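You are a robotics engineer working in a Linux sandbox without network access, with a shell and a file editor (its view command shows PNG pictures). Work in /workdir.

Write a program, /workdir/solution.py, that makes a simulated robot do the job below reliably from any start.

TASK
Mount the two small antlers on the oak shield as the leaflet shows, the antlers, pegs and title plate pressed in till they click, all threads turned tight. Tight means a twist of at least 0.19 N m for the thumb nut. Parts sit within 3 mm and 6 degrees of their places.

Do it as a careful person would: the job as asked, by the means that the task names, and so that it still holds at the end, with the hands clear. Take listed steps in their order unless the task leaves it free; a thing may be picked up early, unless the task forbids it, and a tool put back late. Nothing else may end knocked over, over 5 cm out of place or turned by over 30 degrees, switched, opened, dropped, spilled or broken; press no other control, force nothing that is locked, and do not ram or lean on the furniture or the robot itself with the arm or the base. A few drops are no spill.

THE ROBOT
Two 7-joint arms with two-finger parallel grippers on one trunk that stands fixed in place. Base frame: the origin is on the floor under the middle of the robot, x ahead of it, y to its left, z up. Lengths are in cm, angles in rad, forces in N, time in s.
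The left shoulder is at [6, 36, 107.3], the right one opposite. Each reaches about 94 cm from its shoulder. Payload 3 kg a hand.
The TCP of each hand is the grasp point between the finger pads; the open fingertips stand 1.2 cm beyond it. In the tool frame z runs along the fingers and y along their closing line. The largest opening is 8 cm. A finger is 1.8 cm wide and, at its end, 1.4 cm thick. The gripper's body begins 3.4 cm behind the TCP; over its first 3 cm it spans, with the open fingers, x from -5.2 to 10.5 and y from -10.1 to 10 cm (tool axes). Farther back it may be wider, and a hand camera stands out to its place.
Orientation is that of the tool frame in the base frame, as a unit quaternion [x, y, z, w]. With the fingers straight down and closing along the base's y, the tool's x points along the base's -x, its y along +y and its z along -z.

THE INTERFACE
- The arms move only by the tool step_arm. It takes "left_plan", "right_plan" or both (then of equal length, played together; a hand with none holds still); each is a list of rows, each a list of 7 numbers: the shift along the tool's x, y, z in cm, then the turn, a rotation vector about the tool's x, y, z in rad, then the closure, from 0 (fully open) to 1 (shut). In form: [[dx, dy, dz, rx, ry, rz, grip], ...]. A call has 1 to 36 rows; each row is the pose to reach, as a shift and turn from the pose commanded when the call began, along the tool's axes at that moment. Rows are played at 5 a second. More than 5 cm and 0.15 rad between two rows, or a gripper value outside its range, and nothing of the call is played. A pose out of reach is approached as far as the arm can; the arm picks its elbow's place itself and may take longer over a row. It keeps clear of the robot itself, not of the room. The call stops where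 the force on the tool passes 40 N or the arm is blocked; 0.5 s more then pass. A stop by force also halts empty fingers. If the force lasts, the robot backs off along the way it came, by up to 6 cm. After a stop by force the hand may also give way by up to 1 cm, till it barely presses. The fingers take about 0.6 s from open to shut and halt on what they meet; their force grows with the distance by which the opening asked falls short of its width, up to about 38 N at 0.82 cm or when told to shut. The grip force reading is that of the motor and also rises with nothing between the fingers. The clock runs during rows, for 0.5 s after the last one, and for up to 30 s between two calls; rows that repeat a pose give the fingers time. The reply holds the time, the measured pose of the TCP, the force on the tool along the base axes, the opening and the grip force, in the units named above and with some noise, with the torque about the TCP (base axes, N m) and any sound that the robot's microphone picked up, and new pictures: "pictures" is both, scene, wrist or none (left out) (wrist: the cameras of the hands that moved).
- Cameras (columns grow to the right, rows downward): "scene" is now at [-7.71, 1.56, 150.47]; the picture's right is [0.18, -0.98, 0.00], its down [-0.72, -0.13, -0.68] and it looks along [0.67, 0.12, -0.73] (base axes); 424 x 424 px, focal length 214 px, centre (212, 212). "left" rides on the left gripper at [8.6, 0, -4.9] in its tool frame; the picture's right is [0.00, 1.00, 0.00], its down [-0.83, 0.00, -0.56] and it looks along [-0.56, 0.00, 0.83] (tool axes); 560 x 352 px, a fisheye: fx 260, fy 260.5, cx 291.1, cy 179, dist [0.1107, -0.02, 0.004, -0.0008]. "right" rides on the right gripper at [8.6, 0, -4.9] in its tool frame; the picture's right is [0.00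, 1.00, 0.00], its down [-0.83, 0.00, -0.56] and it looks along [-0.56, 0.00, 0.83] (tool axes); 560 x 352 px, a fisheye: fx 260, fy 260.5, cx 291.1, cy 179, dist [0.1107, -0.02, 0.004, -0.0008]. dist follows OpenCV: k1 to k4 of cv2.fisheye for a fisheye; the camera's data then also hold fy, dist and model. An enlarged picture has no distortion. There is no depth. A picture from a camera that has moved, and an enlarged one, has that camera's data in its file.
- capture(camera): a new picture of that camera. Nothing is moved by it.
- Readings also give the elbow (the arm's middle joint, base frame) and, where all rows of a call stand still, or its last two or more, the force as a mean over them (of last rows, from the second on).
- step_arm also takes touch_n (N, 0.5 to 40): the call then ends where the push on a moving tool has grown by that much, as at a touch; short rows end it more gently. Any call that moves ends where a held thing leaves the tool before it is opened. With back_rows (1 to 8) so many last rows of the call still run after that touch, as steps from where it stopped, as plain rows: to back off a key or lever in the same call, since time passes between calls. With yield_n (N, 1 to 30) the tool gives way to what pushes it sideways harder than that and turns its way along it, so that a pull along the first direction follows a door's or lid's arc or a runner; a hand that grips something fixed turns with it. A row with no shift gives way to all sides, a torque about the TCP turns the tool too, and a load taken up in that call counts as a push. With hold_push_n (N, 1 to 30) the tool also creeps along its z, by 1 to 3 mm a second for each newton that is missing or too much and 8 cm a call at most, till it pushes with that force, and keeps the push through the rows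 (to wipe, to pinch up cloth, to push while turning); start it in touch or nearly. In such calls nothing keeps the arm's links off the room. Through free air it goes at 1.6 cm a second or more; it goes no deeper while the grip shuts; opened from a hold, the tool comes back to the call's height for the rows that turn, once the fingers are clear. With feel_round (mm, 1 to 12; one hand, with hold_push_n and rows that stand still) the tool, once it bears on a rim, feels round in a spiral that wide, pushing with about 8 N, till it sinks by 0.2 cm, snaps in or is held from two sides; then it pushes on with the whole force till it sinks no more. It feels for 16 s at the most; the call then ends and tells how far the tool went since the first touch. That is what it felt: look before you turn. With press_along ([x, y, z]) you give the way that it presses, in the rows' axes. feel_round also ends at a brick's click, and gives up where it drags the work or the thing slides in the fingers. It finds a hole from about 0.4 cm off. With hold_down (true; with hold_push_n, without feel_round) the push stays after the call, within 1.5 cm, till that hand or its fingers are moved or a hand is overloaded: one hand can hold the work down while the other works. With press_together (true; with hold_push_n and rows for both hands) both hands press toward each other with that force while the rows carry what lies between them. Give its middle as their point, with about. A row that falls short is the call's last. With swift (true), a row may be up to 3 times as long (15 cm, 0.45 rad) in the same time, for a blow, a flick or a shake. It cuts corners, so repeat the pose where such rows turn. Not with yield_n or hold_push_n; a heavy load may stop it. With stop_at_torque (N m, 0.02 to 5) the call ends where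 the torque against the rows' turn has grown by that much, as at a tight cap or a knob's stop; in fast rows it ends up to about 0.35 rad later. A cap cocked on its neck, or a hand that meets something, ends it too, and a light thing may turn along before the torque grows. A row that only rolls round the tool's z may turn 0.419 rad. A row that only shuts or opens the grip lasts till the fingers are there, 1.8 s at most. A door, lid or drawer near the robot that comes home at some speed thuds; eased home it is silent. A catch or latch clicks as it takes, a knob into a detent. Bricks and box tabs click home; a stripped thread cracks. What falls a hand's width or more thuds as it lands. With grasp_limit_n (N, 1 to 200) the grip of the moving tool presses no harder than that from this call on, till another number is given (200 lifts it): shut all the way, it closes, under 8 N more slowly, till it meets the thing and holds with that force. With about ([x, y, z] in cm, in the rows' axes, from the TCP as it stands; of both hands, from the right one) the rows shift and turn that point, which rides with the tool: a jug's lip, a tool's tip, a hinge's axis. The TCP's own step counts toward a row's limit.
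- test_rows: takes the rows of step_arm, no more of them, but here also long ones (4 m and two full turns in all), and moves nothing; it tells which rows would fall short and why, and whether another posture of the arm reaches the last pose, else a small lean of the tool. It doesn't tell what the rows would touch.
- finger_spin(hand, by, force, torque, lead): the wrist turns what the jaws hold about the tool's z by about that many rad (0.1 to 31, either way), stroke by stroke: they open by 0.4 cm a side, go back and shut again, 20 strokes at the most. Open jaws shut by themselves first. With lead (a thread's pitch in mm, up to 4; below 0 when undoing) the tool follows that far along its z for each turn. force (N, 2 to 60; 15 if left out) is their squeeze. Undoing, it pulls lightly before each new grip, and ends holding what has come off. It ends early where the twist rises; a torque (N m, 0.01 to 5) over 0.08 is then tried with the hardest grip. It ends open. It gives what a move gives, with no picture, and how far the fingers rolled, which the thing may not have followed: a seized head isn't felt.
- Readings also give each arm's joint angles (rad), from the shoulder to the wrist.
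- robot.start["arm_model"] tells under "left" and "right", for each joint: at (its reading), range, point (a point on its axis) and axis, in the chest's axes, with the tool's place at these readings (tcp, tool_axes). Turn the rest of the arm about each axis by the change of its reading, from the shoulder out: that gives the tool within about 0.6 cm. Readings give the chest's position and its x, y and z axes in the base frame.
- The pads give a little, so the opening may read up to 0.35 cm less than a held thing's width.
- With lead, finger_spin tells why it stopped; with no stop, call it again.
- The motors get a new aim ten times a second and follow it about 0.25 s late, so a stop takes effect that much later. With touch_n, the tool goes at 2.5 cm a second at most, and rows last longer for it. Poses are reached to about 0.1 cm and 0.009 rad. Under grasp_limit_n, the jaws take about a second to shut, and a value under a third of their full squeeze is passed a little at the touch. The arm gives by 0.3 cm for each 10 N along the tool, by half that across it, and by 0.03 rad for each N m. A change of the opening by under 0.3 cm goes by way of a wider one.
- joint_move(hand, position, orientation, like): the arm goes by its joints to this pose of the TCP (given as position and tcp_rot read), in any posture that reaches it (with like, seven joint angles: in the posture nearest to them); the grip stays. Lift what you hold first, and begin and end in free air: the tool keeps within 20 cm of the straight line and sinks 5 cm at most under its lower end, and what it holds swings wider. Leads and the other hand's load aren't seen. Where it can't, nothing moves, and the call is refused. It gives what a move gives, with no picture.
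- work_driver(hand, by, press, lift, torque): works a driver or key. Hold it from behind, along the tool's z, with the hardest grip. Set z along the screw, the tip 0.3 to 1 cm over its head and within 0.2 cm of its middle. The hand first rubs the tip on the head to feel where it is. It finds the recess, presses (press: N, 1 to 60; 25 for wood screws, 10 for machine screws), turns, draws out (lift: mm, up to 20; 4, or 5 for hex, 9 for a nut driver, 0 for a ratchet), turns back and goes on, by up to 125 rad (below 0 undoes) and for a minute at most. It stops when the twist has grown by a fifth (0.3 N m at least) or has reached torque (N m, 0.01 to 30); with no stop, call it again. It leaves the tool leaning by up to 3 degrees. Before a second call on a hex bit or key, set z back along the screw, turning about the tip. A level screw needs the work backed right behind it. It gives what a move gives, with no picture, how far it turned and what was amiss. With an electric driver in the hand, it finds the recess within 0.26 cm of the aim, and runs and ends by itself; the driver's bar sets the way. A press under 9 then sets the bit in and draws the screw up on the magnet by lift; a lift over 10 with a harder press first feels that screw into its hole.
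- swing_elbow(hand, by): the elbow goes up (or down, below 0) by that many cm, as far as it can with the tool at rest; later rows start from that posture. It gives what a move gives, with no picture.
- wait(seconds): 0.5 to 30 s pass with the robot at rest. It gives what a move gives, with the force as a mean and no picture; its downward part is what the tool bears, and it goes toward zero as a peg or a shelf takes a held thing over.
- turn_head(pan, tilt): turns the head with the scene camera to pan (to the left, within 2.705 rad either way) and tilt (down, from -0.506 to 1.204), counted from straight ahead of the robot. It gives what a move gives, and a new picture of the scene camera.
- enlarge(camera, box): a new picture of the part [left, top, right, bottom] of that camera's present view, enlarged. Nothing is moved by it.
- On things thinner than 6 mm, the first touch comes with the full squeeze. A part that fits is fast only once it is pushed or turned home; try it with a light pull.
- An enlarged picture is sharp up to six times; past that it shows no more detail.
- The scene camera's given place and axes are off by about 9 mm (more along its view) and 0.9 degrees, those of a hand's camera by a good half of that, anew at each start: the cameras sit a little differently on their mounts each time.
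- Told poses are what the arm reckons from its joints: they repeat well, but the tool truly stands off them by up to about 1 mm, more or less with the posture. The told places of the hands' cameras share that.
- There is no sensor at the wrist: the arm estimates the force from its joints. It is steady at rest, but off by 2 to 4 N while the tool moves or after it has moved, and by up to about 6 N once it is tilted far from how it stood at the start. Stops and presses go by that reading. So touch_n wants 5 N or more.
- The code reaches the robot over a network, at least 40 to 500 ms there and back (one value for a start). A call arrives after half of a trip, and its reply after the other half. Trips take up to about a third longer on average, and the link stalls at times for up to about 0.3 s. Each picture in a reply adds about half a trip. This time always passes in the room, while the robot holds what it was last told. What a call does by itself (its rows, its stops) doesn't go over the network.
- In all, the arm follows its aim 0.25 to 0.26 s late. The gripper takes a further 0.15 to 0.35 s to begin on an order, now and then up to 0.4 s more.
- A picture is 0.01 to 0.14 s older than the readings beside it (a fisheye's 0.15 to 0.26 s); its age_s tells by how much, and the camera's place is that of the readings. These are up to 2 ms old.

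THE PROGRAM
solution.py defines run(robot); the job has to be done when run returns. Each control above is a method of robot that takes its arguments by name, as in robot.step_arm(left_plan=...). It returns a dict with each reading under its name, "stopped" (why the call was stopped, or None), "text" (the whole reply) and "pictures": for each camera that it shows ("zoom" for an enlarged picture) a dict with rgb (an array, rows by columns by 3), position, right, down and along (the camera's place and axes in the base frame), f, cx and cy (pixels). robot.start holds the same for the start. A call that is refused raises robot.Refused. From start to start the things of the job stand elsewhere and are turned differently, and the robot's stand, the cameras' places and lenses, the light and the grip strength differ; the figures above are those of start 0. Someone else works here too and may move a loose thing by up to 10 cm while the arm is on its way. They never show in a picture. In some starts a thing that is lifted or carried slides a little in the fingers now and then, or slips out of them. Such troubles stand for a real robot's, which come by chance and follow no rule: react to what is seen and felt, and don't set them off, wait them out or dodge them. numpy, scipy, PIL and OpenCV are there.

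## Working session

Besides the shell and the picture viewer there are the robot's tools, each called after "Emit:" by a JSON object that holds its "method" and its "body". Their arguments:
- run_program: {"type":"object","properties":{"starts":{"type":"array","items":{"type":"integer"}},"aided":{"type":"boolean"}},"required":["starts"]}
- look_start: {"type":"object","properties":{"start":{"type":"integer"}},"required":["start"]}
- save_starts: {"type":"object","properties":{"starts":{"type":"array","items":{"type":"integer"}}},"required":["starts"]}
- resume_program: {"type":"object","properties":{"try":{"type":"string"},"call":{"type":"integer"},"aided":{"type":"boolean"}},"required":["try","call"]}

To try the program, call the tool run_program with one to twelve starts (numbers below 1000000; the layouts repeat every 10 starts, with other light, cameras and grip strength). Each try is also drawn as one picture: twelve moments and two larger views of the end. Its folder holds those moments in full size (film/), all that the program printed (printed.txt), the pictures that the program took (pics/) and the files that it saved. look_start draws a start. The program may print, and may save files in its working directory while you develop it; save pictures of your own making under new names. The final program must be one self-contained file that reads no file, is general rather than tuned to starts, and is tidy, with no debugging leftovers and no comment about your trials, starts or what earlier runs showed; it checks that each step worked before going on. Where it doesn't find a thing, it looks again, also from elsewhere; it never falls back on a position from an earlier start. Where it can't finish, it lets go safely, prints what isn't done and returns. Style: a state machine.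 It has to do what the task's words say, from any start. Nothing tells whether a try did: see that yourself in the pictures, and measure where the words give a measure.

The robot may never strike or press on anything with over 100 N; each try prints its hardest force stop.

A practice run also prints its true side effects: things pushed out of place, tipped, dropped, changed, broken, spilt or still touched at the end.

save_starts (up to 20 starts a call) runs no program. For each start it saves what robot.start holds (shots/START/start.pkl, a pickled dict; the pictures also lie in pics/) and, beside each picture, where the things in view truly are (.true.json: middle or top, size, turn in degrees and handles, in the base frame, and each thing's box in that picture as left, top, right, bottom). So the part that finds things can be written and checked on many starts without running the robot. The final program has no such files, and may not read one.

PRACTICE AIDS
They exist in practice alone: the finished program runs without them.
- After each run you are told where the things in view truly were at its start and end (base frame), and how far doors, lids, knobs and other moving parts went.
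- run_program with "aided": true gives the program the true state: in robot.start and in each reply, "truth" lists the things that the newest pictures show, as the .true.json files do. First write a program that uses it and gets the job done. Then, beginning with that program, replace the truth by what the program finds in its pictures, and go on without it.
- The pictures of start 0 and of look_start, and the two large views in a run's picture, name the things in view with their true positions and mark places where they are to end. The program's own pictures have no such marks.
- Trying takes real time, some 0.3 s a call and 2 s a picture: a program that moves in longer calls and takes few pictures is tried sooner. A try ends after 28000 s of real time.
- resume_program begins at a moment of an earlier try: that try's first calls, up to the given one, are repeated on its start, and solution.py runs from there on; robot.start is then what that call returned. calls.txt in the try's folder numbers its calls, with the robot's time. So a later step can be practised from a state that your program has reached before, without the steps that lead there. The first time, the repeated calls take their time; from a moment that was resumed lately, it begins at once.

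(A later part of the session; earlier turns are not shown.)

```bash
cd /workdir/dev; cat s3_vision.py s3b_scan.py
```

```text
# ---------------------------------------------------------------- pictures

MOUNT = frame((8.59, 0.0, -4.86), rot(y=-0.5974) @ rot(z=np.pi / 2))
TINTS = np.array([[1, 0, -1], [-0.5, 1, -0.5], [1 / 3, 1 / 3, 1 / 3]], np.float32)
COLOURS = {     # warmth, greenness and lightness against those of the table: their middle and their spread
    'table': ((0.0, 0.0, -0.1), (0.08, 0.04, 0.4)),
    'oak': ((1.17, 0.08, 0.0), (0.16, 0.05, 0.4)),
    'felt': ((0.18, 0.32, -0.4), (0.12, 0.07, 0.35)),
    'walnut': ((0.8, -0.03, -0.6), (0.25, 0.05, 0.35)),
    'steel': ((0.35, -0.01, 0.5), (0.12, 0.04, 0.35)),
    'brass': ((1.5, 0.35, -0.1), (0.35, 0.11, 0.55)),
    'gilt': ((1.17, 0.23, 0.15), (0.22, 0.06, 0.4)),
    'bone': ((0.52, 0.03, 0.2), (0.17, 0.04, 0.35)),
    'pine': ((0.73, 0.02, 0.15), (0.1, 0.035, 0.35)),
}
OPPONENT = np.array([[0.33, 0.33, 0.33], [0.7, 0.0, -0.7], [-0.6, 1.2, -0.6]], np.float32)


def make_finger():
    """The finger on the tool's +y side, with its pad at y = 0."""
    s = Shape()
    for half, section in ((0.9, ((0.0, -0.6), (0.0, 1.2), (1.3, 1.2), (1.4, -0.6))),
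                          (1.05, ((0.6, -0.6), (1.4, -0.6), (1.3, -2.0), (2.6, -2.0), (1.1, -3.5), (2.6, -3.5)))):
        s.pieces.append(np.array([(x, y, z) for x in np.linspace(-half, half, 3) for y, z in section]))
    return s


def make_seams():
    """Where the dark pads meet the pale fingers of the open hand."""
    s = Shape()
    for side in (1, -1):
        s.line((0.87, side * 4.937, -0.62), (0.87, side * 4.937, 0.45), UP, UP, n=8)
        s.line((0.65, side * 4.71, -0.82), (-0.65, side * 4.71, -0.82), UP, UP, n=8)
    return s.edges


FINGER, SEAMS = make_finger(), make_seams()


class Camera:
    """What is learnt about a hand's camera."""

    def __init__(self):
        self.fix = np.eye(4)        # how it sits on its mount
        self.rise = 0.0             # how much higher its hand stands than the arm tells
        self.table = None           # the table's colour as it sees it


class View:
    """One picture of a hand's camera."""

    def __init__(self, picture, camera, width, load=()):
        self.camera, self.width, self.rgb = camera, width, picture['rgb']
        self.load = load            # (shape, pose in the tool's frame) of what the hand holds
        axes = np.array([picture['right'], picture['down'], picture['along']], float).T
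        self.told = frame(picture['position'], Rotation.from_matrix(axes).as_matrix())
        self.f = np.array([picture['f'], picture.get('fy', picture['f'])])
        self.centre = np.array([picture['cx'], picture['cy']]) - 0.5
        self.dist = picture.get('dist')
        self.size = np.array(self.rgb.shape[1::-1])
        self.feat = cv2.GaussianBlur(self.rgb.astype(np.float32) @ OPPONENT.T, (0, 0), 0.8)
        grain = self.feat - cv2.GaussianBlur(self.feat, (0, 0), 2.0)
        self.noise = float(np.median(norm(grain, axis=2)))
        self.cache = {}

    @property
    def pose(self):
        return shifted(self.told, self.camera.rise * UP) @ self.camera.fix

    @property
    def tool(self):
        return shifted(self.told, self.camera.rise * UP) @ inv(MOUNT)

    def project(self, points, pose=None):
        return lens(apply(inv(self.pose if pose is None else pose), points), self.f, self.centre, self.dist)

    def scale(self, point):
        """Pixels for each cm at this point."""
        return self.f[0] / norm(point - self.pose[:3, 3])

    def within(self, uv, margin=3):
        return (uv > margin).all(-1) & (uv < self.size - 1 - margin).all(-1)

    def pick(self, image, uv):
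        q = np.clip(np.rint(uv), 0, self.size - 1).astype(int)
        return image[q[..., 1], q[..., 0]]

    def hand(self):
        fingers = [(FINGER, flat(0, 0, 0, turn) @ flat(0, self.width / 2, 0)) for turn in (0, np.pi)]
        return [(shape, self.tool @ T) for shape, T in (*fingers, *self.load)]

    def shows(self, points, covers=(), margin=0.1):
        """Which points lie in the picture, behind neither the hand nor the (shape, pose) pairs in covers."""
        shown = self.within(self.project(points), 5)
        for shape, T in self.hand() + list(covers):
            shown[shown] = ~shape.hides(T, points[shown], self.pose[:3, 3], margin)
        return shown

    def skyline(self, covers):
        """For each pixel, the height at which its ray meets the hand or the covers at the earliest."""
        sky = np.zeros(self.size[::-1], np.float32)
        pieces = [apply(T, corners) for shape, T in self.hand() + list(covers) for corners, _ in shape.hulls]
        for points in sorted(pieces, key=lambda points: points[:, 2].max()):
            own = apply(inv(self.pose), points)
            own = own[own[:, 2] > 0.3]
            if len(own) > 2:
                uv = np.clip(lens(own, self.f, self.centre, self.dist), -3000, 3000)
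                cv2.fillConvexPoly(sky, cv2.convexHull(np.rint(uv).astype(np.int32)), float(points[:, 2].max()))
        return cv2.dilate(sky, np.ones((3, 3)))

    @cached_property
    def tint(self):
        return np.log(cv2.GaussianBlur(self.rgb.astype(np.float32), (0, 0), 1.0) + 4) @ TINTS.T

    def likeness(self, colour):
        """How well each pixel has this colour, from 0 to 1."""
        middle, spread_ = np.array(COLOURS[colour], np.float32)
        off = (((self.tint - self.camera.table - middle) / spread_) ** 2).sum(2)
        return 1 / (1 + (off / 5) ** 3)

    def slopes(self, blur):
        """Products of the colour gradients, relative to the brightness, at this blur."""
        blur = round(2 ** (round(2 * np.log2(max(blur, 0.7))) / 2), 2)
        if blur not in self.cache:
            smooth = cv2.GaussianBlur(self.feat, (0, 0), blur)
            gain = np.hypot(blur, 1.2) * 2.5 / (smooth[..., :1] + 8)
            gy, gx = (g * gain for g in np.gradient(smooth, axis=(0, 1)))
            self.cache[blur] = np.stack([(gx * gx).sum(2), (gx * gy).sum(2), (gy * gy).sum(2)], -1)
        return self.cache[blur]

    def find_edges(self, uv, normal, reach):
        """How far along each normal the nearest strong edge lies, and how much to trust it."""
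        s = np.arange(-np.ceil(reach) - 1.5, np.ceil(reach) + 1.6, 0.5)
        tangent = normal[:, ::-1] * [1, -1]
        profile = 0
        for side in (-1.5, 0.0, 1.5):
            q = ((uv + side * tangent)[:, None] + s[None, :, None] * normal[:, None]).astype(np.float32)
            profile = profile + cv2.remap(self.feat, q[..., 0], q[..., 1], cv2.INTER_LINEAR,
                                          borderMode=cv2.BORDER_REPLICATE) / 3
        slope = norm(profile[:, 4:] - profile[:, :-4], axis=2)
        s = s[2:-2]
        peak = (slope[:, 1:-1] >= slope[:, :-2]) & (slope[:, 1:-1] > slope[:, 2:])
        k = 1 + np.argmax(slope[:, 1:-1] * peak * np.exp(-(s[1:-1] / reach) ** 2), 1)
        i = np.arange(len(uv))
        a, b, c = slope[i, k - 1], slope[i, k], slope[i, k + 1]
        offset = s[k] + 0.25 * np.clip((a - c) / np.minimum(a - 2 * b + c, -1e-6), -1, 1)
        floor = 2.0 * self.noise + 0.02 * profile[..., 0].mean(1)
        return offset, np.clip(b / floor - 0.8, 0, 1) * peak[i, k - 1]


def lens(v, f, centre, dist):
    """Pixels of points given in a camera's own frame."""
    if dist is None:
        return v[..., :2] / np.maximum(v[..., 2:], 1e-3) * f + centre
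    r = np.maximum(norm(v[..., :2], axis=-1, keepdims=True), 1e-9)
    a = np.minimum(np.arctan2(r, v[..., 2:]), 1.6)
    a2 = a * a
    return v[..., :2] / r * a * (1 + a2 * (dist[0] + a2 * (dist[1] + a2 * (dist[2] + a2 * dist[3])))) * f + centre


class Sight:
    """The edges that one view shows of a shape, which sits at offset on a thing that stands at T."""

    def __init__(self, view, shape, T, covers, offset=np.eye(4)):
        self.view, self.shape, self.offset = view, shape, offset
        own, _, weights = shape.contour(apply(inv(T @ offset), view.pose[:3, 3]))
        self.shown = view.shows(apply(T @ offset, own), covers)
        self.share = (weights * self.shown).sum() / max(weights.sum(), 1e-9)

    def place(self, T, pivot):
        """Works out the edges' pixels and normals, and how they move with a twist about pivot."""
        view, T = self.view, T @ self.offset
        own, tangents, weights = self.shape.contour(apply(inv(T), view.pose[:3, 3]))
        points = apply(T, own)
        uv = view.project(points)
        self.keep = keep = (weights > 0) & self.shown & view.within(uv)
        points, self.own, self.uv, self.weight = points[keep], own[keep], uv[keep], weights[keep]
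        moves = [tangents[keep] @ T[:3, :3].T] + [np.tile(a, (len(points), 1)) for a in pivot[:3, :3].T]
        moves += [np.cross(a, points - pivot[:3, 3]) for a in pivot[:3, :3].T]
        motion = np.moveaxis(view.project(points + 1e-3 * np.array(moves)) - self.uv, 0, -1) * 1e3
        self.normal, self.motion = unit(motion[..., 0])[:, ::-1] * [1, -1], motion[..., 1:]
        return len(points)


def moved(T, pivot, x):
    return pivot @ twist(x) @ inv(pivot) @ T


def search(sights, T, pivot, span, step):
    """The pose on a grid of twists about pivot whose edges lie best on those of the pictures."""
    arm = np.abs(apply(inv(pivot) @ T, sights[0].shape.body)).max(0)
    lever = np.r_[1, 1, 1, np.hypot(arm[1], arm[2]), np.hypot(arm[0], arm[2]), np.hypot(arm[0], arm[1])]
    while np.prod(2 * np.ceil(span * lever / step) + 1) > 6000:
        step *= 1.15
    grid = np.stack(np.meshgrid(*[np.linspace(-s, s, 2 * int(np.ceil(s * k / step)) + 1)
                                  for s, k in zip(span, lever)]), -1).reshape(-1, 6)
    score, total = np.zeros(len(grid)), 1e-9
    for sight in sights:
        some = slice(None, None, 1 + sight.place(T, pivot) // 220)
        view, n, w = sight.view, sight.normal[some], sight.weight[some]
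        uv = sight.uv[some] + np.moveaxis(sight.motion[some] @ grid.T, -1, 0)
        j = view.pick(view.slopes(0.45 * step * view.scale(T[:3, 3])), uv)
        strength = np.sqrt(np.maximum((j * np.c_[n[:, 0] ** 2, 2 * n[:, 0] * n[:, 1], n[:, 1] ** 2]).sum(2), 0))
        score += (strength / (strength + 0.2)) @ w
        total += w.sum()
    score = score / total - 0.01 * ((grid / np.maximum(span, 1e-9)) ** 2).sum(1)
    return moved(T, pivot, grid[np.argmax(score)]), step


class Fit:
    """A pose, the share of the visible edges that agree with it, and the share that is visible."""

    def __init__(self, pose, sights):
        self.pose, self.sights = pose, sights
        agree = sum((s.weight * s.trust)[np.abs(s.miss) < max(1.5, 0.035 * s.view.scale(pose[:3, 3]))].sum()
                    for s in sights)
        self.match = agree / max(sum(s.weight.sum() for s in sights), 1e-9)
        self.seen = max((s.share for s in sights), default=0.0)


def refine(sights, T, pivot, sigma, prior, reach):
    """Least squares on the edges; sigma is how far each part of the twist from prior is trusted."""
    sigma = np.maximum(np.asarray(sigma, float), 1e-4)
    change = inv(pivot) @ T @ inv(prior) @ pivot
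    x = np.r_[change[:3, 3], rotvec(change[:3, :3])]
    for shrink in (1.0, 1.0, 0.7, 0.5, 0.35, 0.25, 0.2, 0.2):
        sights = [s for s in sights if s.place(T, pivot)]
        rows = [np.zeros((0, 9))]
        for s in sights:
            pixels = max(2.5, shrink * reach * s.view.scale(T[:3, 3]))
            s.miss, s.trust = s.view.find_edges(s.uv, s.normal, pixels)
            rows.append(np.c_[np.einsum('na,nak->nk', s.normal, s.motion), s.miss, s.weight * s.trust,
                              np.full(len(s.uv), pixels)])
        rows = np.vstack(rows)
        A, b, weight, dx = rows[:, :6], rows[:, 6], rows[:, 7], np.zeros(6)
        for k in range(5):
            w = 0.1 * weight / (1 + ((b - A @ dx) / (rows[:, 8] * (0.6 if k < 2 else 0.3))) ** 2)
            dx = np.linalg.solve((A.T * w) @ A + np.diag(sigma ** -2), (A.T * w) @ b - x / sigma ** 2)
        x += dx
        T = moved(prior, pivot, x)
    return Fit(T, sights)


def fit(shape, T, views, span, sigma, pivot=None, covers=(), step=0.2, riders=()):
    """Finds a shape's pose near T: on a grid of twists about pivot within span first, then finely.

    riders are (shape, offset) pairs that move with it, and whose edges count as its own.
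    """
    members = [(shape, np.eye(4)), *riders]

    def sighted(pose):
        hiding = [(own, pose @ offset) for own, offset in members]
        sights = [Sight(view, own, pose, [*covers, *hiding[:k], *hiding[k + 1:]], offset)
                  for view in views for k, (own, offset) in enumerate(members)]
        return [sight for sight in sights if sight.share > 0.04]

    prior, span = T, np.array(span, float)
    pivot = frame(apply(T, shape.middle)) if pivot is None else pivot
    sights = sighted(T)
    while span.any() and sights:
        T, used = search(sights, T, pivot, span, step)
        span, sights = span * 0.35 * (used > 1.4 * step), sighted(T)
    return refine(sights, T, pivot, sigma, prior, step)


def calibrate(camera, sights, T, close_up):
    """Corrects the camera by sights of a flat thing at about T, and if close_up by the fingers; gives its pose."""
    seams = []
    for view in (s.view for s in sights if close_up and s.view.width > 7.9):
        uv, ahead = (view.project(apply(view.tool, SEAMS[:, :3] + step * SEAMS[:, 3:6])) for step in (0, 1e-3))
        normal = unit(ahead - uv)[:, ::-1] * [1, -1]
        seams.append((view, uv, normal, *view.find_edges(uv, normal, 6.0)))

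    def misses(x):
        rows = [x[:6] / [1, 1, 1, 0.02, 0.02, 0.02], x[6:7] / 0.1]
        for s in sights:
            pose = shifted(s.view.told, x[6] * UP) @ twist(x[:6])
            uv = s.view.project(apply(T @ flat(x[7], x[8], 0, x[9]), s.own), pose)
            rows.append(0.5 * (((uv - s.uv) * s.normal).sum(1) - s.miss) * np.sqrt(s.weight * s.trust))
        for view, uv, normal, miss, trust in seams:
            now = view.project(SEAMS[:, :3], MOUNT @ twist(x[:6]))
            rows.append(0.4 * (((now - uv) * normal).sum(1) - miss) * np.sqrt(trust))
        return np.concatenate(rows)

    x = least_squares(misses, np.zeros(10), loss='soft_l1', f_scale=0.5, x_scale='jac').x
    camera.fix, camera.rise = twist(x[:6]), x[6]
    return T @ flat(x[7], x[8], 0, x[9])


def legibility(view, T):
    """How much better the lettering reads if the plate stands at T than if it stands half a turn round."""
    cells = level(grid((-0.744, -3.14), (0.75, 3.15), 0.0125)[::-1, :, ::-1], 1.7)
    uv = view.project(apply(T, cells)).astype(np.float32).reshape(120, -1, 2)
    face = -cv2.resize(cv2.remap(view.feat[..., 0], uv, None, cv2.INTER_LINEAR), (63, 10), interpolation=cv2.INTER_AREA)
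    right, wrong = (cv2.matchTemplate(face, np.ascontiguousarray(text), cv2.TM_CCOEFF_NORMED).max()
                    for text in (LETTERING, LETTERING[::-1, ::-1]))
    return float(right - wrong)


# ---------------------------------------------------------------- finding things

AREA = np.array([[48.0, -36.0], [108.0, 80.0]])     # the corners of the place where things are looked for
CELL = 0.4
LAYERS = 26


def learn_table(camera, views):
    """The table's colour is that of the bluer part of what the views show at the table's height."""
    points = level(grid(*AREA, 1.0), TABLE)
    tints = np.vstack([view.pick(view.tint, view.project(points[view.shows(points)])) for view in views])
    blue = np.median(tints[tints[:, 0] < np.percentile(tints[:, 0], 40)], 0)
    camera.table = np.median(tints[norm(tints[:, :2] - blue[:2], axis=1) < 0.12], 0)


def relief(covers, xy, margin=0.0):
    """The height of the highest of the (shape, pose) pairs, or of the table, over places xy."""
    return np.max([np.full(len(xy), TABLE)] + [shape.heights(T, xy, margin)[1] for shape, T in covers], 0)


class Scan:
    """Views laid over a grid of cells above the table, in which things show by their colours."""

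    def __init__(self, views, box):
        self.views, self.box = views, box
        self.xy = grid(*box, CELL)
        self.pixels = {}

    def layer(self, k):
        """For each view, the pixel of each cell of a layer, or -1."""
        if k not in self.pixels:
            self.pixels[k] = []
            for view in self.views:
                uv = view.project(level(self.xy, TABLE + CELL * k))
                index = np.rint(uv[:, 1]) * view.size[0] + np.rint(uv[:, 0])
                self.pixels[k].append(np.where(view.within(uv, 6), index, -1).astype(np.int32))
        return self.pixels[k]

    def fuse(self, colour, covers):
        """Gives a function that tells how well cells have the colour at heights z: 0 to 1, or 0.4 if hidden."""
        images = [(view.likeness(colour).ravel(), view.skyline(covers).ravel()) for view in self.views]
        layers = np.full((LAYERS, self.xy[..., 0].size), np.nan, np.float32)

        def read(cells, z):
            index = np.clip(np.rint((z - TABLE) / CELL), 0, LAYERS - 1).astype(int)
            for k in np.flatnonzero(np.bincount(index.ravel(), minlength=LAYERS) * np.isnan(layers[:, 0])):
                total, count = 0.004, 0.01
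                for (like, sky), at in zip(images, self.layer(k)):
                    shown = (at >= 0) & (sky[at] < TABLE + CELL * k + 0.01)
                    total, count = total + like[at] * shown, count + shown
                layers[k] = total / count
            return layers[index, cells]
        return read

    def cells(self, xy):
        q = np.clip(np.rint((xy - self.box[0]) / CELL), 0, np.array(self.xy.shape[:2]) - 1).astype(int)
        return q[..., 0] * self.xy.shape[1] + q[..., 1]

    def table(self):
        """The corners of the bare part of the table, which ends at the back where the leaflet stands."""
        bare = self.fuse('table', ())(self.cells(self.xy), np.full(self.xy.shape[:2], TABLE)) > 0.6
        x, y = self.xy[:, 0, 0], self.xy[0, :, 1]
        rows, columns = x[bare.sum(1) * CELL > 20], y[bare.sum(0) * CELL > 10]
        backs = [x[np.flatnonzero(column)[-1]] for column in bare.T if column.sum() * CELL > 10]
        return np.array([[rows[0], columns[0]], [np.percentile(backs, 20), columns[-1]]])

    def guesses(self, shape, covers, ups, lifts, count):
        """The likeliest poses of a shape that lies on the table or on the covers, or by lifts higher."""
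        read = self.fuse(shape.colour, covers)
        ground = relief(covers, self.xy.reshape(-1, 2))
        stride = 1 + int(shape.radius / 7)
        places = self.xy[::stride, ::stride].reshape(-1, 2)
        found = []
        for up in ups:
            rest = shape.resting(up)
            inner, outer = shape.stencil(rest)
            anchor = inner[np.argmin(norm(inner[:, :2] - inner[:, :2].mean(0), axis=1))].copy()
            rest = shifted(rest, [-anchor[0], -anchor[1], 0])
            inner[:, :2] -= anchor[:2]
            outer[:, :2] -= anchor[:2]
            turns = shape.turns if abs(rest[2, 2]) > 0.999 else 1
            n = int(2 * np.pi * norm(inner[:, :2], axis=1).max() / (2 * stride * CELL) / turns) + 1 if turns else 1
            at = self.cells(places)
            likely = np.max([read(at, ground[at] + anchor[2] + h) for h in (0, 0.8, 1.6, 2.4)], 0)
            centres = spread(places[likely > 0.42], 5000)
            for yaw in np.arange(n) * 2 * np.pi / n / max(turns, 1) if len(centres) else ():
                R = rot(z=yaw)[:2, :2]
                on, off = (self.cells(centres[:, None] + points[:, :2] @ R.T) for points in (inner, outer))
                base = np.maximum(np.sort(ground[on] - inner[:, 3], axis=1)[:, -3:][:, :1], TABLE)
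                for z in (base + lift for lift in lifts):
                    score = read(on, z + inner[:, 2]).mean(1) - read(off, z + outer[:, 2]).mean(1)
                    found += [(score[i], centres[i], z[i, 0], yaw, rest) for i in np.argsort(-score)[:60]]
        best = []
        for score, centre, z, yaw, rest in sorted(found, key=lambda guess: -guess[0])[:300]:
            T = flat(*centre, z, yaw) @ rest
            if score > 0.15 and len(best) < count and all(shape.apart(T, other) > 1.8 for _, other in best):
                best.append((score, T))
        return best
```

```bash
cd /workdir/dev; cat s4_arm.py s5_plan.py
```

```text
# ---------------------------------------------------------------- arms

def hand_pose(p, yaw, lean=(0.0, 0.0, 0.0)):
    """The tool pointing down with its camera behind it, seen along yaw, then turned by lean."""
    return frame(p, rot(*lean) @ rot(z=yaw) @ DOWN)


class Arm:
    """One arm with its gripper and camera."""

    def __init__(self, robot, side, reply):
        self.robot, self.side = robot, side
        self.sign = 1 if side == 'left' else -1
        self.shoulder = np.array(reply['chest position']) + [6.0, 36.0 * self.sign, 0.0]
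        self.camera = Camera()
        self.grip = 0.0
        self.load = None            # the thing that it holds
        self.grasp = None           # the tool's pose in the frame of that thing
        self.clicked = False        # whether a catch was heard to take, and not to give since
        self.read(reply)

    @property
    def pose(self):
        return shifted(self.told, self.camera.rise * UP)

    def read(self, reply):
        side = self.side
        if side + '_position' in reply:
            self.told = frame(reply[side + '_position'], Rotation.from_quat(reply[side + '_tcp_rot']).as_matrix())
            self.width = reply[side + '_width']
            self.wound = self.sign * (reply[side + '_joint angles'][6] + np.pi / 4)
        for sound in re.findall(r'\b(snap|click|pop)\b', ' '.join(re.findall('heard:.*', reply['text']))):
            self.clicked = sound != 'pop'
        if self.load:
            self.load.pose = self.pose @ inv(self.grasp)
            if 'left the tool' in reply['text']:
                self.load = None
        return reply

    def hold(self, thing, T):
        """Notes that the thing, which stands at T, is in the hand."""
        self.load, self.grasp, thing.pose = thing, inv(T) @ self.pose, T

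    def bearing(self, p, z):
        """The yaw at which a hand at p that points along z has its wrist in the middle of its range."""
        angle = np.arctan2(p[..., 1] - self.shoulder[1], p[..., 0] - self.shoulder[0])
        return angle - self.sign * np.pi / 4 + z[..., 0] * np.sin(angle) - z[..., 1] * np.cos(angle)

    def roll(self, T):
        x, z = T[..., :3, 0], T[..., :3, 2]
        back = x - (z - UP) * x[..., 2:] / np.minimum(z[..., 2:] - 1, -1e-6)
        return wrap(np.arctan2(-back[..., 1], -back[..., 0]) - self.bearing(T[..., :3, 3], z))

    def wrist(self, T):
        """The middle of the wrist for tool poses, and the axis that it bends about."""
        z = T[..., :3, 2]
        flange = T[..., :3, 3] - 20.7 * z
        axis = unit(np.cross(z, self.shoulder - flange))
        return flange + 8.8 * np.cross(axis, z), axis

    def strain(self, T):
        """How awkward tool poses are: infinite where they are out of reach."""
        lean, roll = np.arccos(np.clip(-T[..., 2, 2], -1, 1)), np.abs(self.roll(T))
        stretch = norm(self.wrist(T)[0] - self.shoulder, axis=-1)
        cost = (2.5 * lean ** 2 + np.interp(stretch, [68.5, 71.0, 71.65], [0, 0.7, 5])
                + np.interp(roll, [0, 2.4, 2.7, 3.08], [0, 0.1, 0.5, 4]))
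        return np.where((lean < 0.9) & (roll < 3.08) & (stretch < 71.65), cost, np.inf)

    def way(self, poses, pace):
        """Poses on the way through the given ones, each of which is repeated, with the wrist kept in its range."""
        way, roll = [self.pose], self.wound
        for B in poses:
            A = way[-1]
            lean_a, lean_b = (rotvec(swing(-UP, T[:3, 2])) for T in (A, B))
            start = roll + wrap(self.roll(A) - roll)
            shift, turn = gap(A, B)
            roll = start + wrap(self.roll(B) - start) if turn < 0.4 else self.roll(B)
            n = int(max(shift / pace, 1.1 * max(turn, abs(roll - start)) / 0.14)) + 1
            while True:
                leg = [A]
                for t in np.arange(1, n + 1) / n:
                    p, lean = A[:3, 3] + t * (B[:3, 3] - A[:3, 3]), lean_a + t * (lean_b - lean_a)
                    leg.append(hand_pose(p, start + t * (roll - start) + self.bearing(p, -rot(*lean)[:, 2]), lean))
                if max(gap(a, b)[1] for a, b in zip(leg, leg[1:])) < 0.14:
                    break
                n += 1 + n // 8
            way += leg[1:] + [B]
        return way[1:]

    def rows(self, way):
        steps = [inv(self.pose) @ T for T in way]
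        return [[*map(float, S[:3, 3]), *map(float, rotvec(S[:3, :3])), float(self.grip)] for S in steps]

    def play(self, rows, **options):
        return self.read(self.robot.step_arm(**{self.side + '_plan': rows}, **options))

    def go(self, *poses, pace=4.0, **options):
        """Moves through the poses, by pace cm a row."""
        way = self.way(poses, pace)
        while True:
            n = 1
            while n < min(36, len(way)) and gap(self.pose, way[n])[1] < 2.4:
                n += 1
            now, way = way[:n], way[n:]
            reply = self.play(self.rows(now), **options)
            if reply['stopped'] or not way:
                return reply

    def settle(self, T):
        """Moves to a pose nearby and takes out what the arm falls short."""
        reply = self.go(T, pace=2.0)
        shift, turn = gap(self.pose, T)
        if not reply['stopped'] and (shift > 0.025 or turn > 0.004):
            reply = self.go(T)
        return reply

    def aim_jaws(self, width):
        """Sets the opening for the moves to come."""
        self.grip = float(np.clip(1 - width / 8.0, 0, 1))

    def jaws(self, width, force=200.0):
        self.aim_jaws(width)
        return self.play(self.rows([self.pose] * 2), grasp_limit_n=force)

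    def feel(self, force, width):
        """Pushes straight down and feels round for a hole, in a spiral of that many mm."""
        down = [float(v) for v in -self.pose[2, :3]]
        return self.play(self.rows([self.pose] * 3), hold_push_n=force, feel_round=width, press_along=down)

    def spin(self, by, torque):
        reply = self.read(self.robot.finger_spin(hand=self.side, by=by, force=20, torque=torque, lead=1.0))
        self.aim_jaws(self.width)
        return reply

    def look(self):
        load = [(self.load.shape, inv(self.grasp))] if self.load else []
        return View(self.robot.capture(camera=self.side)['pictures'][self.side], self.camera, self.width, load)


# ---------------------------------------------------------------- grasps and room

FINGER_BOXES = np.array([((-0.9, 0.0, -0.6), (0.9, 1.4, 1.2)), ((-1.05, 0.6, -1.3), (1.05, 2.0, -0.6)),
                         ((-1.05, 1.1, -3.4), (1.05, 2.6, -1.3))])
BODY_BOXES = np.array([((-2.0, -10.1, -4.2), (2.0, 10.1, -3.4)), ((-2.8, -10.1, -10.5), (2.8, 10.1, -4.2)),
                       ((-5.2, -1.8, -11.0), (-2.8, 1.8, -4.2)), ((2.8, -2.0, -11.0), (7.5, 2.0, -5.5)),
                       ((7.5, -1.5, -11.0), (11.0, 1.5, -4.4)), ((-4.4, -4.4, -21.0), (4.4, 4.4, -11.0))])
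SPARE = 1.1         # how much wider than a thing the fingers open round it


def skin(boxes, step):
    """Points on the front faces and on the upright sides of boxes."""
    points = []
    for low, high in boxes:
        counts = np.ceil((high - low) / [step, step, 2 * step]).astype(int) + 1
        p = np.stack(np.meshgrid(*map(np.linspace, low, high, counts)), -1).reshape(-1, 3)
        points.append(p[(p[:, :2] == low[:2]).any(1) | (p == high).any(1)])
    return np.vstack(points)


FINGER_SKIN, BODY_SKIN = skin(FINGER_BOXES, 0.75), skin(BODY_BOXES, 2.0)
WRIST_SKIN = np.vstack([level(circle(5.4, n=16)[1:8], z) for z in np.linspace(-8, 8, 7)])


class Grasps:
    """Tool poses in a thing's frame, each with the width between the fingers and a cost."""

    def __init__(self, poses, widths, costs):
        self.poses, self.widths, self.costs = np.array(poses), np.array(widths), np.array(costs, float)

    def only(self, index, costs=None):
        return Grasps(self.poses[index], self.widths[index], (self.costs if costs is None else costs)[index])


def pinches(shape, places):
    """All ways to pinch a shape at places of (middle, closing line, width, depths along the fingers, cost)."""
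    rows = []
    for middle, line, width, depths, cost in places:
        start = swing(np.array([0.0, 1.0, 0.0]), unit(line)) @ DOWN
        for R in (start @ rot(y=a) @ rot(z=b) for a in np.radians(np.arange(0, 360, 5)) for b in (0, np.pi)):
            for depth in depths:
                G = frame(middle - depth * R[:, 2], R)
                x, y, z = np.abs(apply(inv(G), shape.body) + [0, 0, 100]).T - [[0], [0], [100]]
                fingers = any(((x < high[0] + 0.1) & (y > width / 2 + low[1] + 0.35) & (y < width / 2 + high[1] + 0.7)
                               & (z < high[2])).any() for low, high in FINGER_BOXES)
                if not fingers and not ((z < -3.0) & ((x < 3.3) | (y < 2.5)) & (x < 11.5) & (y < 10.6)).any():
                    rows.append((G, width, cost + 0.8 * (depth - depths[0])))
    return Grasps(*zip(*rows))


def antler_pinches(side):
    spline = CubicSpline(np.arange(len(BEAM)), np.array(BEAM) * [side, 1, 1, 1])
    for s, cost in ((1.3, 0.0), (1.5, 0.2), (1.75, 0.7), (2.5, 4.0)):
        square = swing(UP, unit(spline(s, 1)[:3]))
        for angle in np.radians(np.arange(0, 180, 10)):
            yield spline(s)[:3], square @ [np.cos(angle), np.sin(angle), 0], 2 * spline(s)[3], (0.55,), cost


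class Part:
    """How a kind of part is held and mounted."""

    def __init__(self, seats, squeeze, entry, drop, ending, places, top=None):
        self.seats = [flat(x, y, FACE + z) for x, y, z in seats]
        self.squeeze = squeeze      # the fingers' force
        self.entry = entry          # its height over its seat when it begins to go on or in
        self.drop = drop            # the greatest height over its seat at which it may be let go
        self.ending = ending        # 'rest', 'screw' or 'click'
        self.places = places        # where it is pinched
        self.top = top              # where fingers press on it: their height and their opening


def across(height, width, depths, line=(0, 1, 0), cost=0.0):
    return [(height * UP, np.array(line, float), width, depths, cost)]


def on_mount(offsets, z):
    return [(x, STUDS[0][1], z) for x, _ in offsets]


PARTS = {       # in the leaflet's order
    'pad': Part(on_mount([(0, 0)], 0.0), 12, 5.0, 0.5, 'rest', across(0.25, 6.0, (0.55, 0.8, 1.0)), (0.5, 0.0)),
    'block': Part(on_mount([(0, 0)], 0.5), 35, 4.5, 0.3, 'rest',
                  across(1.2, 5.0, (0.45, 0.85, 1.25)) + across(1.2, 2.4, (0.0,), UP, 2.0), (2.4, 0.0)),
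    'cover': Part(on_mount([(0, 0)], 2.9), 12, 2.1, 0.35, 'rest', across(0.2, 5.0, (0.65, 1.0)), (0.4, 0.0)),
    'washer': Part(on_mount(STUDS, 3.3), 15, 1.7, 0.7, 'rest', across(0.2, 2.5, (0.55, 0.8, 1.0)), (0.4, 1.0)),
    'nut': Part(on_mount(STUDS, 3.7 + THREAD), 20, 0.7, 0.1, 'screw', across(1.15, 2.4, (0.45, 0.7, 0.95))),
    'collar': Part(on_mount(BOSSES, 3.3), 20, 0.75, 0.35, 'rest', across(0.3, 3.5, (0.65, 0.95)), (0.6, 2.5)),
    'plate': Part([(0, 0, -1.2)], 30, 1.2, 0.7, 'click',
                  across(1.45, 7.2, (0.7, 1.02), (1, 0, 0)) + across(1.45, 2.4, (0.45, 0.7, 0.95))
                  + [((x, 0, 1.45), (0, 1, 0), 2.4, (0.7, 0.95), 1.2) for x in (-2.2, 2.2)], (1.7, 0.0)),
    'peg': Part([(x, y, -1.2) for x, y in PEG_HOLES], 200, 1.2, 0.0, 'click', across(5.0, 2.35, (0.1, 0.4, 0.8))
                + across(3.2, 1.3, (0.0, 0.4, 0.7), cost=4.0), (5.8, 0.0)),
    'forked antler': Part(on_mount(BOSSES[:1], 4.05), 200, 1.85, 0.0, 'click', list(antler_pinches(-1))),
    'three-point antler': Part(on_mount(BOSSES[1:], 4.05), 200, 1.85, 0.0, 'click', list(antler_pinches(1))),
}


@lru_cache(None)
def grasps_of(kind):
    return pinches(SHAPES[kind], PARTS[kind].places)


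class Room:
    """A map of how high things stand over the table, the leaflet's stand at its back included."""
    LOW, HIGH, STEP = np.array([30.0, -60.0]), np.array([125.0, 100.0]), 0.2

    def __init__(self, covers, back, floor=0.0):
        xy = grid(self.LOW, self.HIGH, self.STEP)
        self.maps = {0: (TABLE + np.clip(2.7 * (xy[..., 0] - back), floor, 45)).astype(np.float32)}
        for shape, T in covers:
            body = apply(T, shape.body)
            (a, b), (c, d) = self.cells(body.min(0) - 0.5), self.cells(body.max(0) + 0.5)
            patch = self.maps[0][a:c, b:d]
            patch[:] = np.maximum(patch, shape.heights(T, xy[a:c, b:d].reshape(-1, 2))[1].reshape(patch.shape))

    def cells(self, points):
        return np.rint((np.clip(points[..., :2], self.LOW, self.HIGH - 0.5) - self.LOW) / self.STEP).astype(np.int32)

    def lift(self, points, margin):
        """How far rows of points have to rise to be over all that stands within margin of them."""
        if margin not in self.maps:
            size = 2 * int(round(margin / self.STEP)) + 1
            self.maps[margin] = cv2.dilate(self.maps[0], cv2.getStructuringElement(cv2.MORPH_ELLIPSE, (size, size)))
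        cells = self.cells(points)
        return (self.maps[margin][cells[..., 0], cells[..., 1]] - points[..., 2]).max(-1)

    def hand_lifts(self, arm, hands, widths, spare, margins):
        """The same for a hand in each pose and for each margin, its fingers anywhere up to spare wider."""
        opening = widths[:, None] + np.minimum(spare, 8 - widths)[:, None] * (FINGER_SKIN[:, 1] > 0.7)
        finger = FINGER_SKIN + opening[..., None] * [0, 0.5, 0]
        turned, at = hands[:, :3, :3].transpose(0, 2, 1), hands[:, None, :3, 3]
        fingers = np.concatenate([finger, finger * [1, -1, 1]], 1) @ turned + at
        middle, axis = arm.wrist(hands)
        wrist = WRIST_SKIN @ np.stack([unit(np.cross(axis, UP)), np.cross(axis, unit(np.cross(axis, UP))), axis], 1)
        body = np.concatenate([BODY_SKIN @ turned + at, wrist + middle[:, None]], 1)
        return np.array([np.maximum(self.lift(fingers, m) + 0.07, self.lift(body, m + 0.6) + m + 0.1) for m in margins])


class Options:
    """What it costs an arm to hold a thing in each of some poses by each of some grasps."""

    def __init__(self, arm, room, poses, grasps, spare=SPARE, drop=0.0):
        self.arm, self.poses, self.grasps = arm, poses, grasps
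        self.hands = np.array(poses)[:, None] @ grasps.poses
        self.costs, self.lifts = arm.strain(self.hands), np.zeros(self.hands.shape[:2])
        ok = np.isfinite(self.costs)
        if ok.any():
            lifts = room.hand_lifts(arm, self.hands[ok], grasps.widths[np.nonzero(ok)[1]], spare, (0.2, 0.6, 1.2))
            lifts = np.maximum(lifts, 0)
            costs = np.where(lifts <= drop, lifts + [[1.5], [0.3], [0.0]], np.inf)
            self.costs[ok] += costs.min(0)
            self.lifts[ok] = np.take_along_axis(lifts, costs.argmin(0)[None], 0)[0]

    def onward(self, count):
        """The cheapest grasps, with the cost of this stage added to theirs."""
        costs = self.grasps.costs + self.costs.min(0)
        order = np.argsort(costs)
        return self.grasps.only(order[np.isfinite(costs[order])][:count], costs)

    def best(self):
        """The least cost, with the indices of its pose and its grasp."""
        total = self.costs + self.grasps.costs
        if not total.size:
            return np.inf, 0, 0
        i, k = np.unravel_index(np.argmin(total), total.shape)
        return total[i, k], i, k


# ---------------------------------------------------------------- plans

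NEAR = 78.6         # an upright tool works well up to this far from its shoulder


class Plan:
    """An arm takes a thing by a grasp and brings it to its seat, or else sets it down in the pose spot."""

    def __init__(self, cost, arm, grasp, width, spot=None):
        self.cost, self.arm, self.grasp, self.width, self.spot = cost, arm, grasp, width, spot


def holdable(shape, T):
    """The poses from which a shape's grasps are counted: a round one can be taken from any side."""
    return [T] if shape.turns else shape.alike(T)


def seatings(kind, T):
    """The poses in which a part is rightly in the seat T."""
    return [T] if kind == 'plate' else SHAPES[kind].alike(T)


def cheapest(plans):
    return min((plan for plan in plans if np.isfinite(plan.cost)), key=lambda plan: plan.cost, default=None)


def plan_direct(picks, room, kind, seat):
    plans = []
    for arm, grasps in picks:
        cost, _, k = Options(arm, room, seatings(kind, seat), grasps, 0.7, PARTS[kind].drop).best()
        if np.isfinite(cost):
            plans.append(Plan(cost, arm, grasps.poses[k], grasps.widths[k]))
    return cheapest(plans)


def free_spots(room, table, shape, up, arms, ends):
    """Lists of poses in which a shape can lie free on the table, each at one place, the handiest first."""
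    rest = shape.resting(up)
    rest = shifted(rest, -apply(rest, [0, 0, 0]) * [1, 1, 0])
    foot = spread(apply(rest, shape.body), 150) * [1, 1, 0]
    xy = grid(table[0] + 4, table[1] - 4, 2.5).reshape(-1, 2)
    cost = sum(0.02 * norm(xy - end[:2, 3], axis=1) for end in ends)
    cost += sum(0.2 * np.maximum(norm(xy - arm.shoulder[:2], axis=1) - NEAR + 3, 0) for arm in arms)
    cost += 0.6 * (room.lift(level(xy, TABLE)[:, None], 4.0) > 0.1)
    for x, y in xy[np.argsort(cost)]:
        poses = [flat(x, y, TABLE, yaw) for yaw in np.arange(24) * np.pi / 12]
        feet = np.array([apply(T, foot) for T in poses])
        inside = ((feet[..., :2] > table[0] + 2) & (feet[..., :2] < table[1] - 2)).all((1, 2))
        poses = [T @ rest for T, free in zip(poses, inside & (room.lift(feet, 1.6) < 0.1)) if free]
        if poses:
            yield poses


def plan_relay(picks, room, table, kind, T, up, takers):
    """The best way to set a thing down with its direction up on top, for one of the takers to go on from."""
    shape, plans = SHAPES[kind], []
    for arm, grasps in picks:
        for taker, onward in takers:
            found = 0
            for poses in islice(free_spots(room, table, shape, up, {arm, taker}, [T]), 60):
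                put = Options(arm, room, poses, grasps, 0.7, 0.15)
                if onward is not None and np.isfinite(put.best()[0]):
                    then = (Options(taker, room, poses, onward).costs + onward.costs).min(1, keepdims=True)
                    put.costs += then if shape.turns else then.min()
                cost, i, k = put.best()
                if np.isfinite(cost):
                    plans.append(Plan(cost + 0.02 * gap(T, poses[i])[0], arm, grasps.poses[k], grasps.widths[k], poses[i]))
                    found += 1
                    if found == 12:
                        break
    return cheapest(plans)


def first_holds(arms, room, kind, T, count):
    picks = [(arm, Options(arm, room, holdable(SHAPES[kind], T), grasps_of(kind)).onward(count)) for arm in arms]
    return [(arm, grasps) for arm, grasps in picks if len(grasps.costs)]


def plan_part(arms, room, table, kind, T, seat):
    """How to bring the part at T to its seat, or a step nearer to it; None if no arm can."""
    shape, picks = SHAPES[kind], first_holds(arms, room, kind, T, 400)
    direct = plan_direct(picks, room, kind, seat)
    if direct and direct.cost < 5.0:
        return direct
    picks = [(arm, grasps.only(slice(60))) for arm, grasps in picks]
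    takers = [(arm, Options(arm, room, seatings(kind, seat), grasps_of(kind), 0.7, PARTS[kind].drop).onward(40))
              for arm in arms]
    takers = sorted((pair for pair in takers if len(pair[1].costs)), key=lambda pair: pair[1].costs[0])[:1]
    relay = plan_relay(picks, room, table, kind, T, shape.ups[0], takers)
    if direct or relay:
        return relay if not direct or relay and relay.cost + 1.5 < direct.cost else direct
    usual = unit(shape.ups[0])
    for up in sorted(shape.ups[1:], key=lambda up: -unit(up) @ usual):
        if unit(up) @ usual > T[2, :3] @ usual + 0.2:
            relay = relay or plan_relay(picks, room, table, kind, T, up, [(arms[0], None)])
    return relay


def overreach(arm, shield):
    """How much farther than is good the studs stand from the arm's shoulder."""
    return np.maximum(norm(apply(shield, level(STUDS, 0))[:, :2] - arm.shoulder[:2], axis=1) - NEAR, 0)


def plan_draw(arm, shield, fixed, loose):
    """The stud to draw the shield nearer by, the way to draw it, and the poses that the shield passes."""
    foot, options = SHAPES['shield'].body * [1, 1, 0], []
    for stud in level(STUDS, 6.3):
        toward = unit((arm.shoulder - apply(shield, stud)) * [1, 1, 0])
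        for step in (0.5 * rot(z=angle) @ toward for angle in np.linspace(-0.8, 0.8, 9)):
            way, blocked = [shield], False
            for n in range(1, 25):
                at = apply(way[-1], stud)
                r = (at - apply(way[-1], [0, 1.2, 0]))[:2]
                turn = (r[0] * step[1] - r[1] * step[0]) / (55 + r @ r)
                way.append(flat(*(at + step), turn) @ flat(*-at) @ way[-1])
                if fixed.lift(apply(way[-1], foot), 0.6) > 0.1:
                    break
                blocked |= loose.lift(apply(way[-1], foot), 1.0) > 0.1
                shift, turn = gap(shield, way[-1])
                cost = overreach(arm, way[-1]).sum() + 0.1 * shift + 0.5 * turn + 0.02 * n + 0.7 * blocked
                options.append((cost, stud, n * step, list(way)))
    if not options:
        raise Trouble('the shield is hemmed in')
    return min(options, key=lambda option: option[0])[1:]
```

```bash
cd /workdir/dev; cat s6_bench.py
```

```text
# ---------------------------------------------------------------- the bench

KIT = ['shield', 'board', 'block', 'forked antler', 'three-point antler', 'pad', 'cover', 'tray', 'plate',
       'collar', 'collar', 'nut', 'nut', 'washer', 'washer', 'peg', 'peg', 'peg']     # large things first
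GOOD = 0.62         # the share of a thing's edges that must agree with a picture


class Trouble(Exception):
    """A step did not go as it should."""


class Thing:
    def __init__(self, kind):
        self.kind, self.shape = kind, SHAPES[kind]
        self.pose = None            # where it was last seen
        self.known = False          # whether it is taken to be there still
        self.seat = None            # its pose on the shield, once it is mounted
        self.legible = 0.0          # for the plate: how sure it is that its lettering runs along its x

    @property
    def middle(self):
        return apply(self.pose, self.shape.middle)

    def read(self, view):
        """Turns the plate's pose half round if its lettering says so, and tells whether it did."""
        if self.kind != 'plate' or unit(view.pose[:3, 3] - self.middle) @ self.pose[:3, 2] < 0.3:
            return False
        self.legible += legibility(view, self.pose) * min(1.0, view.scale(self.middle) / 12)
        if self.legible >= 0:
            return False
        self.pose, self.legible = self.pose @ flat(0, 0, 0, np.pi), -self.legible
        return True


def backed(hand, by):
    return hand @ flat(0, 0, -by)


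class Bench:
    """The arms, and what is known of the things on the table."""

    def __init__(self, robot):
        self.arms = [Arm(robot, side, robot.start) for side in ('left', 'right')]
        self.things = [Thing(kind) for kind in KIT]
        self.shield, self.board = self.things[:2]
        self.table = AREA

    def covers(self, *but):
        but = [*but, *(arm.load for arm in self.arms)]
        return [(thing.shape, thing.pose) for thing in self.things if thing.known and thing not in but]

    def room(self, *but, floor=0.0):
        return Room(self.covers(*but), self.table[1, 0], floor)

    def airspace(self):
        """The room for long moves, which stay over anything that may have been put in the way unseen."""
        return self.room(floor=6.0 if self.shield.known else 15.0)

    def mounted(self):
        return [thing for thing in self.things if thing.seat is not None]

    def loose(self):
        return [thing for thing in self.things if thing.seat is None and thing.kind in PARTS]

    def put(self, thing, T):
        thing.pose, thing.known = T, True
        for part in self.mounted() if thing is self.shield else ():
            part.pose = T @ part.seat

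    # moving

    def lifts(self, arm, room, hands):
        """How far the hand with its load has to rise from each of some poses to be well clear."""
        lifts = room.hand_lifts(arm, hands, np.full(len(hands), min(arm.width, 8.0)), 3.0, (1.6,))[0]
        if arm.load:
            held = apply(inv(arm.grasp), arm.load.shape.body)
            lifts = np.maximum(lifts, room.lift(np.array([apply(T, held) for T in hands]), 2.0))
        return lifts + 1.5

    def travel(self, arm, goal):
        """Brings the hand over all that stands in the way to the pose goal, with the other hand out of the way."""
        for other in self.arms:
            if other is not arm:
                self.park(other)
        self.cruise(arm, goal)

    def cruise(self, arm, goal):
        way = np.array([arm.pose] + arm.way([goal], 2.0))
        lifts = self.lifts(arm, self.airspace() if norm((goal - arm.pose)[:2, 3]) > 4 else self.room(), way)
        height = (way[:, 2, 3] + lifts).max()
        corners = [shifted(T, max(height - T[2, 3], 0) * UP) for T in (arm.pose, goal)] if lifts.max() > 0 else []
        stops = [T for T, end in zip(corners, (arm.pose, goal)) if gap(T, end)[0] > 0.1]
        stopped = arm.go(*stops, goal, pace=3.0 if arm.load else 4.5)['stopped']
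        if stopped:
            raise Trouble(stopped)
        if gap(arm.pose, goal)[0] > 0.3 or gap(arm.pose, goal)[1] > 0.03:
            arm.settle(goal)

    def park(self, arm):
        home = hand_pose(arm.shoulder + [36.0, 0.0, -4.0], 0.0)
        if gap(arm.pose, home)[0] > 3:
            self.cruise(arm, home)

    def peer(self, arm, point, distance, yaw, lean=0.0):
        """A picture of the point from that far off, the hand turned to yaw and leaning as much as its reach asks."""
        side, room = np.cross(unit((point - arm.shoulder) * [1, 1, 0]), UP), self.airspace()
        for turn, more in product((0.0, 0.4, -0.4), (0.0, 0.15, 0.3, 0.45, 0.6)):
            T = hand_pose((0, 0, 0), yaw + turn, min(lean + more, 0.7) * side)
            T = shifted(T, point - apply(T @ MOUNT, [0, 0, distance]))
            T = shifted(T, max(self.lifts(arm, room, T[None]).item(), 0) * UP)
            if arm.strain(T) < 2.5:
                if not arm.load:
                    arm.aim_jaws(8.0)
                self.travel(arm, T)
                return [arm.look()]
        return []

    def circle_round(self, arm, point, distance, turns):
        """Pictures of a point from several sides, each taken when it is asked for."""
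        for turn in turns:
            yield from self.peer(arm, point, distance, arm.bearing(point, -UP) + turn)

    # seeing

    def match(self, thing, T, views, span, sigma, step=0.2, pivot=None):
        riders = self.mounted() if thing is self.shield else []
        return fit(thing.shape, T, views, span, sigma, pivot, self.covers(thing, *riders), step,
                   [(part.shape, part.seat) for part in riders])

    def locate(self, thing, view):
        """Measures anew where a thing lies that is about where it was; tells whether the view shows it."""
        shield = thing is self.shield
        turn = 0.0 if not thing.shape.turns and tilt_of(thing.pose) < 0.3 else 0.05 + 0.3 / thing.shape.radius
        sigma = [0.5, 0.5, 0.05, 0.004, 0.004, 0.1] if shield else [0.5, 0.5, 0.04, 0.015, 0.015, turn]
        best = self.match(thing, thing.pose, [view], [0.3, 0.3, 0, 0, 0, 0.2 * turn], sigma)
        if best.match < 0.7:
            wide = self.match(thing, thing.pose, [view], [1.6, 1.6, 0, 0, 0, 1.5 * turn], sigma)
            best = wide if wide.match > best.match + 0.05 else best
        if best.match < (0.48 if shield else GOOD) or best.seen < 0.2:
            return False
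        self.put(thing, lying(best.pose, TABLE) if shield else best.pose)
        return True

    def find(self, thing, scan, anyhow=False):
        """Looks for a thing in a scan, lying as usual or anyhow; tells whether it is there."""
        shape, shield = thing.shape, thing is self.shield
        covers = self.covers(thing, *(self.mounted() if shield else ()))
        reach, turn = 2.4 if shield else 0.8, 0.12 * (shape.turns > 0 or anyhow)
        if thing.kind == 'tray':
            guesses = [(0.5, flat(*sheet.pose[:2, 3], TABLE, yaw_of(sheet.pose)) @ flat(0, y, 0))
                       for sheet in self.things if sheet.kind in ('pad', 'cover') and sheet.known for y in (-4.5, 4.5)]
        else:
            guesses = scan.guesses(shape, covers, shape.ups if anyhow else shape.ups[:1],
                                   (0, 1.6) if thing.kind in ('pad', 'cover') else (0,), 8 if anyhow else 4)
        if shield:
            guesses += [(score, shifted(thing.pose, apply(T, shape.middle) - thing.middle)) for score, T in guesses[:3]]
        found = []
        for score, T in guesses:
            points = apply(T, spread(shape.body, 20))
            views = sorted(scan.views, key=lambda view: -view.shows(points, covers).mean() * view.scale(T[:3, 3]))[:4]
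            best = self.match(thing, T, views, [reach, reach, 0, 0, 0, turn], [1, 1, 0.05, 0.01, 0.01, 0.2], 0.25)
            if thing.kind in PARTS and (anyhow or thing.kind == 'plate' or 'antler' in thing.kind):
                free = self.match(thing, best.pose, views, [0.6, 0.6, 0.9, 0, 0, 0], [1, 1, 0.6, 0.1, 0.1, 0.2], 0.25)
                if anyhow and free.match < 0.85:
                    free = self.match(thing, free.pose, views, [0.3, 0.3, 0.3, 0.3, 0.3, 0], [1, 1, 1, 0.3, 0.3, 0.3], 0.25)
                best = free if free.match > best.match + 0.03 else best
            if best.match > (0.48 if shield else GOOD) and best.seen > 0.3:
                found.append((score + best.match, best.pose, views))
        if found:
            _, T, views = max(found, key=lambda entry: entry[0])
            self.put(thing, T if thing.kind in PARTS else lying(T, TABLE))
            thing.legible = 0.0
            for view in views:
                thing.read(view)
        return bool(found)

    def sweep(self, arm, turn=0.0):
        """Pictures of the arm's side of the table: a row from the near edge, then a row from farther out."""
        ys = arm.shoulder[1] + np.array([-22.0, 0.0, 22.0] if arm.sign > 0 else [40.0, 18.0])
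        spots = [((71.0, y, TABLE), 36.0, turn, 0.0) for y in ys]
        spots += [((77.0, y, TABLE), 34.0, turn + np.pi, 0.5) for y in ys[::-1]]
        return [view for point, *rest in spots for view in self.peer(arm, np.array(point), *rest)]

    def sight(self, thing, views):
        """Finds a large flat thing in the view that shows it best; views disagree till their camera is checked."""
        fits = [self.match(thing, T, [view], [1.0, 1.0, 1.2, 0, 0, 0.1], [1, 1, 1, 0.02, 0.02, 0.2], 0.3)
                for view in views for _, T in Scan([view], AREA).guesses(thing.shape, (), [UP], (0,), 3)]
        fits = [f for f in fits if f.seen > 0.6 and f.match > GOOD]
        if not fits:
            raise Trouble(f'no {thing.kind} is to be seen')
        self.put(thing, lying(max(fits, key=lambda f: f.match + 0.3 * f.seen).pose, TABLE))

    def adjust(self, arm, thing, views):
        """Finds how the arm's camera sits by looking at a flat thing from all round; gives the new views."""
        close = list(self.circle_round(arm, thing.middle, 20.0, (-2.3, -0.8, 0.7, 2.2)))
        for reach, lift in ((3.0, 2.0), (1.0, 0.5), (0.3, 0.0), (0.0, 0.0)):
            fits = [self.match(thing, thing.pose, [view], [reach, reach, lift, 0, 0, 0.015 * reach],
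                               [1, 1, 1, 0.02, 0.02, 0.05], 0.3) for view in views + close]
            fits = [f for f in fits if f.seen > 0.5 and f.match > 0.5]
            if len(fits) < 4:
                raise Trouble(f'the {thing.kind} shows too badly to check the camera by')
            thing.pose = calibrate(arm.camera, [f.sights[0] for f in fits], thing.pose, not lift)
        if np.median([gap(f.pose, thing.pose)[0] for f in fits[-3:]]) > 0.2:
            raise Trouble(f'the pictures of the {thing.kind} disagree')
        return close

    def survey(self, turn):
        """Sets up both cameras and finds all that can be seen."""
        views = []
        for thing in self.things:
            thing.known = False
        for arm, mark in zip(self.arms, (self.shield, self.board)):
            own = self.sweep(arm, turn)
            learn_table(arm.camera, own)
            self.sight(mark, own)
            views += own + self.adjust(arm, mark, own)
        self.table = Scan(views, AREA).table()
        scan = Scan(views, self.table + [[-1], [1]])
        for thing in self.things[2:]:
            self.find(thing, scan)

    def nearest_arm(self, point):
        return min(self.arms, key=lambda arm: norm(arm.shoulder - point) - 8 * arm.sign)

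    def search(self, thing):
        """Looks for a missing thing: round where it was last seen, then all over the table, twice."""
        thing.known, bounds = False, self.table + [[-1], [1]]
        if thing.pose is not None:
            point = np.r_[np.clip(thing.middle[:2], *(self.table + [[4], [-4]])), TABLE + 1]
            views = list(self.circle_round(self.nearest_arm(point), point, 25.0, (2.0, 0.0, -2.0)))
            if views and self.find(thing, Scan(views, np.clip(point[:2] + [[-24], [24]], *bounds)), True):
                return True
        for turn in (0.0, 1.3):
            if self.find(thing, Scan([view for arm in self.arms for view in self.sweep(arm, turn)], bounds), True):
                return True
        return False

    def recheck(self, view, near):
        """Marks as missing the loose things beside the thing near that the view should show but does not."""
        for thing in self.loose():
            if thing.known and thing is not near and norm(thing.middle - near.middle) < 12 + thing.shape.radius:
                still = self.match(thing, thing.pose, [view], [0.4, 0.4, 0, 0, 0, 0], [0.5, 0.5, 0.1, 0.02, 0.02, 0.05])
                thing.known = still.match > 0.35 or still.seen < 0.85
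```

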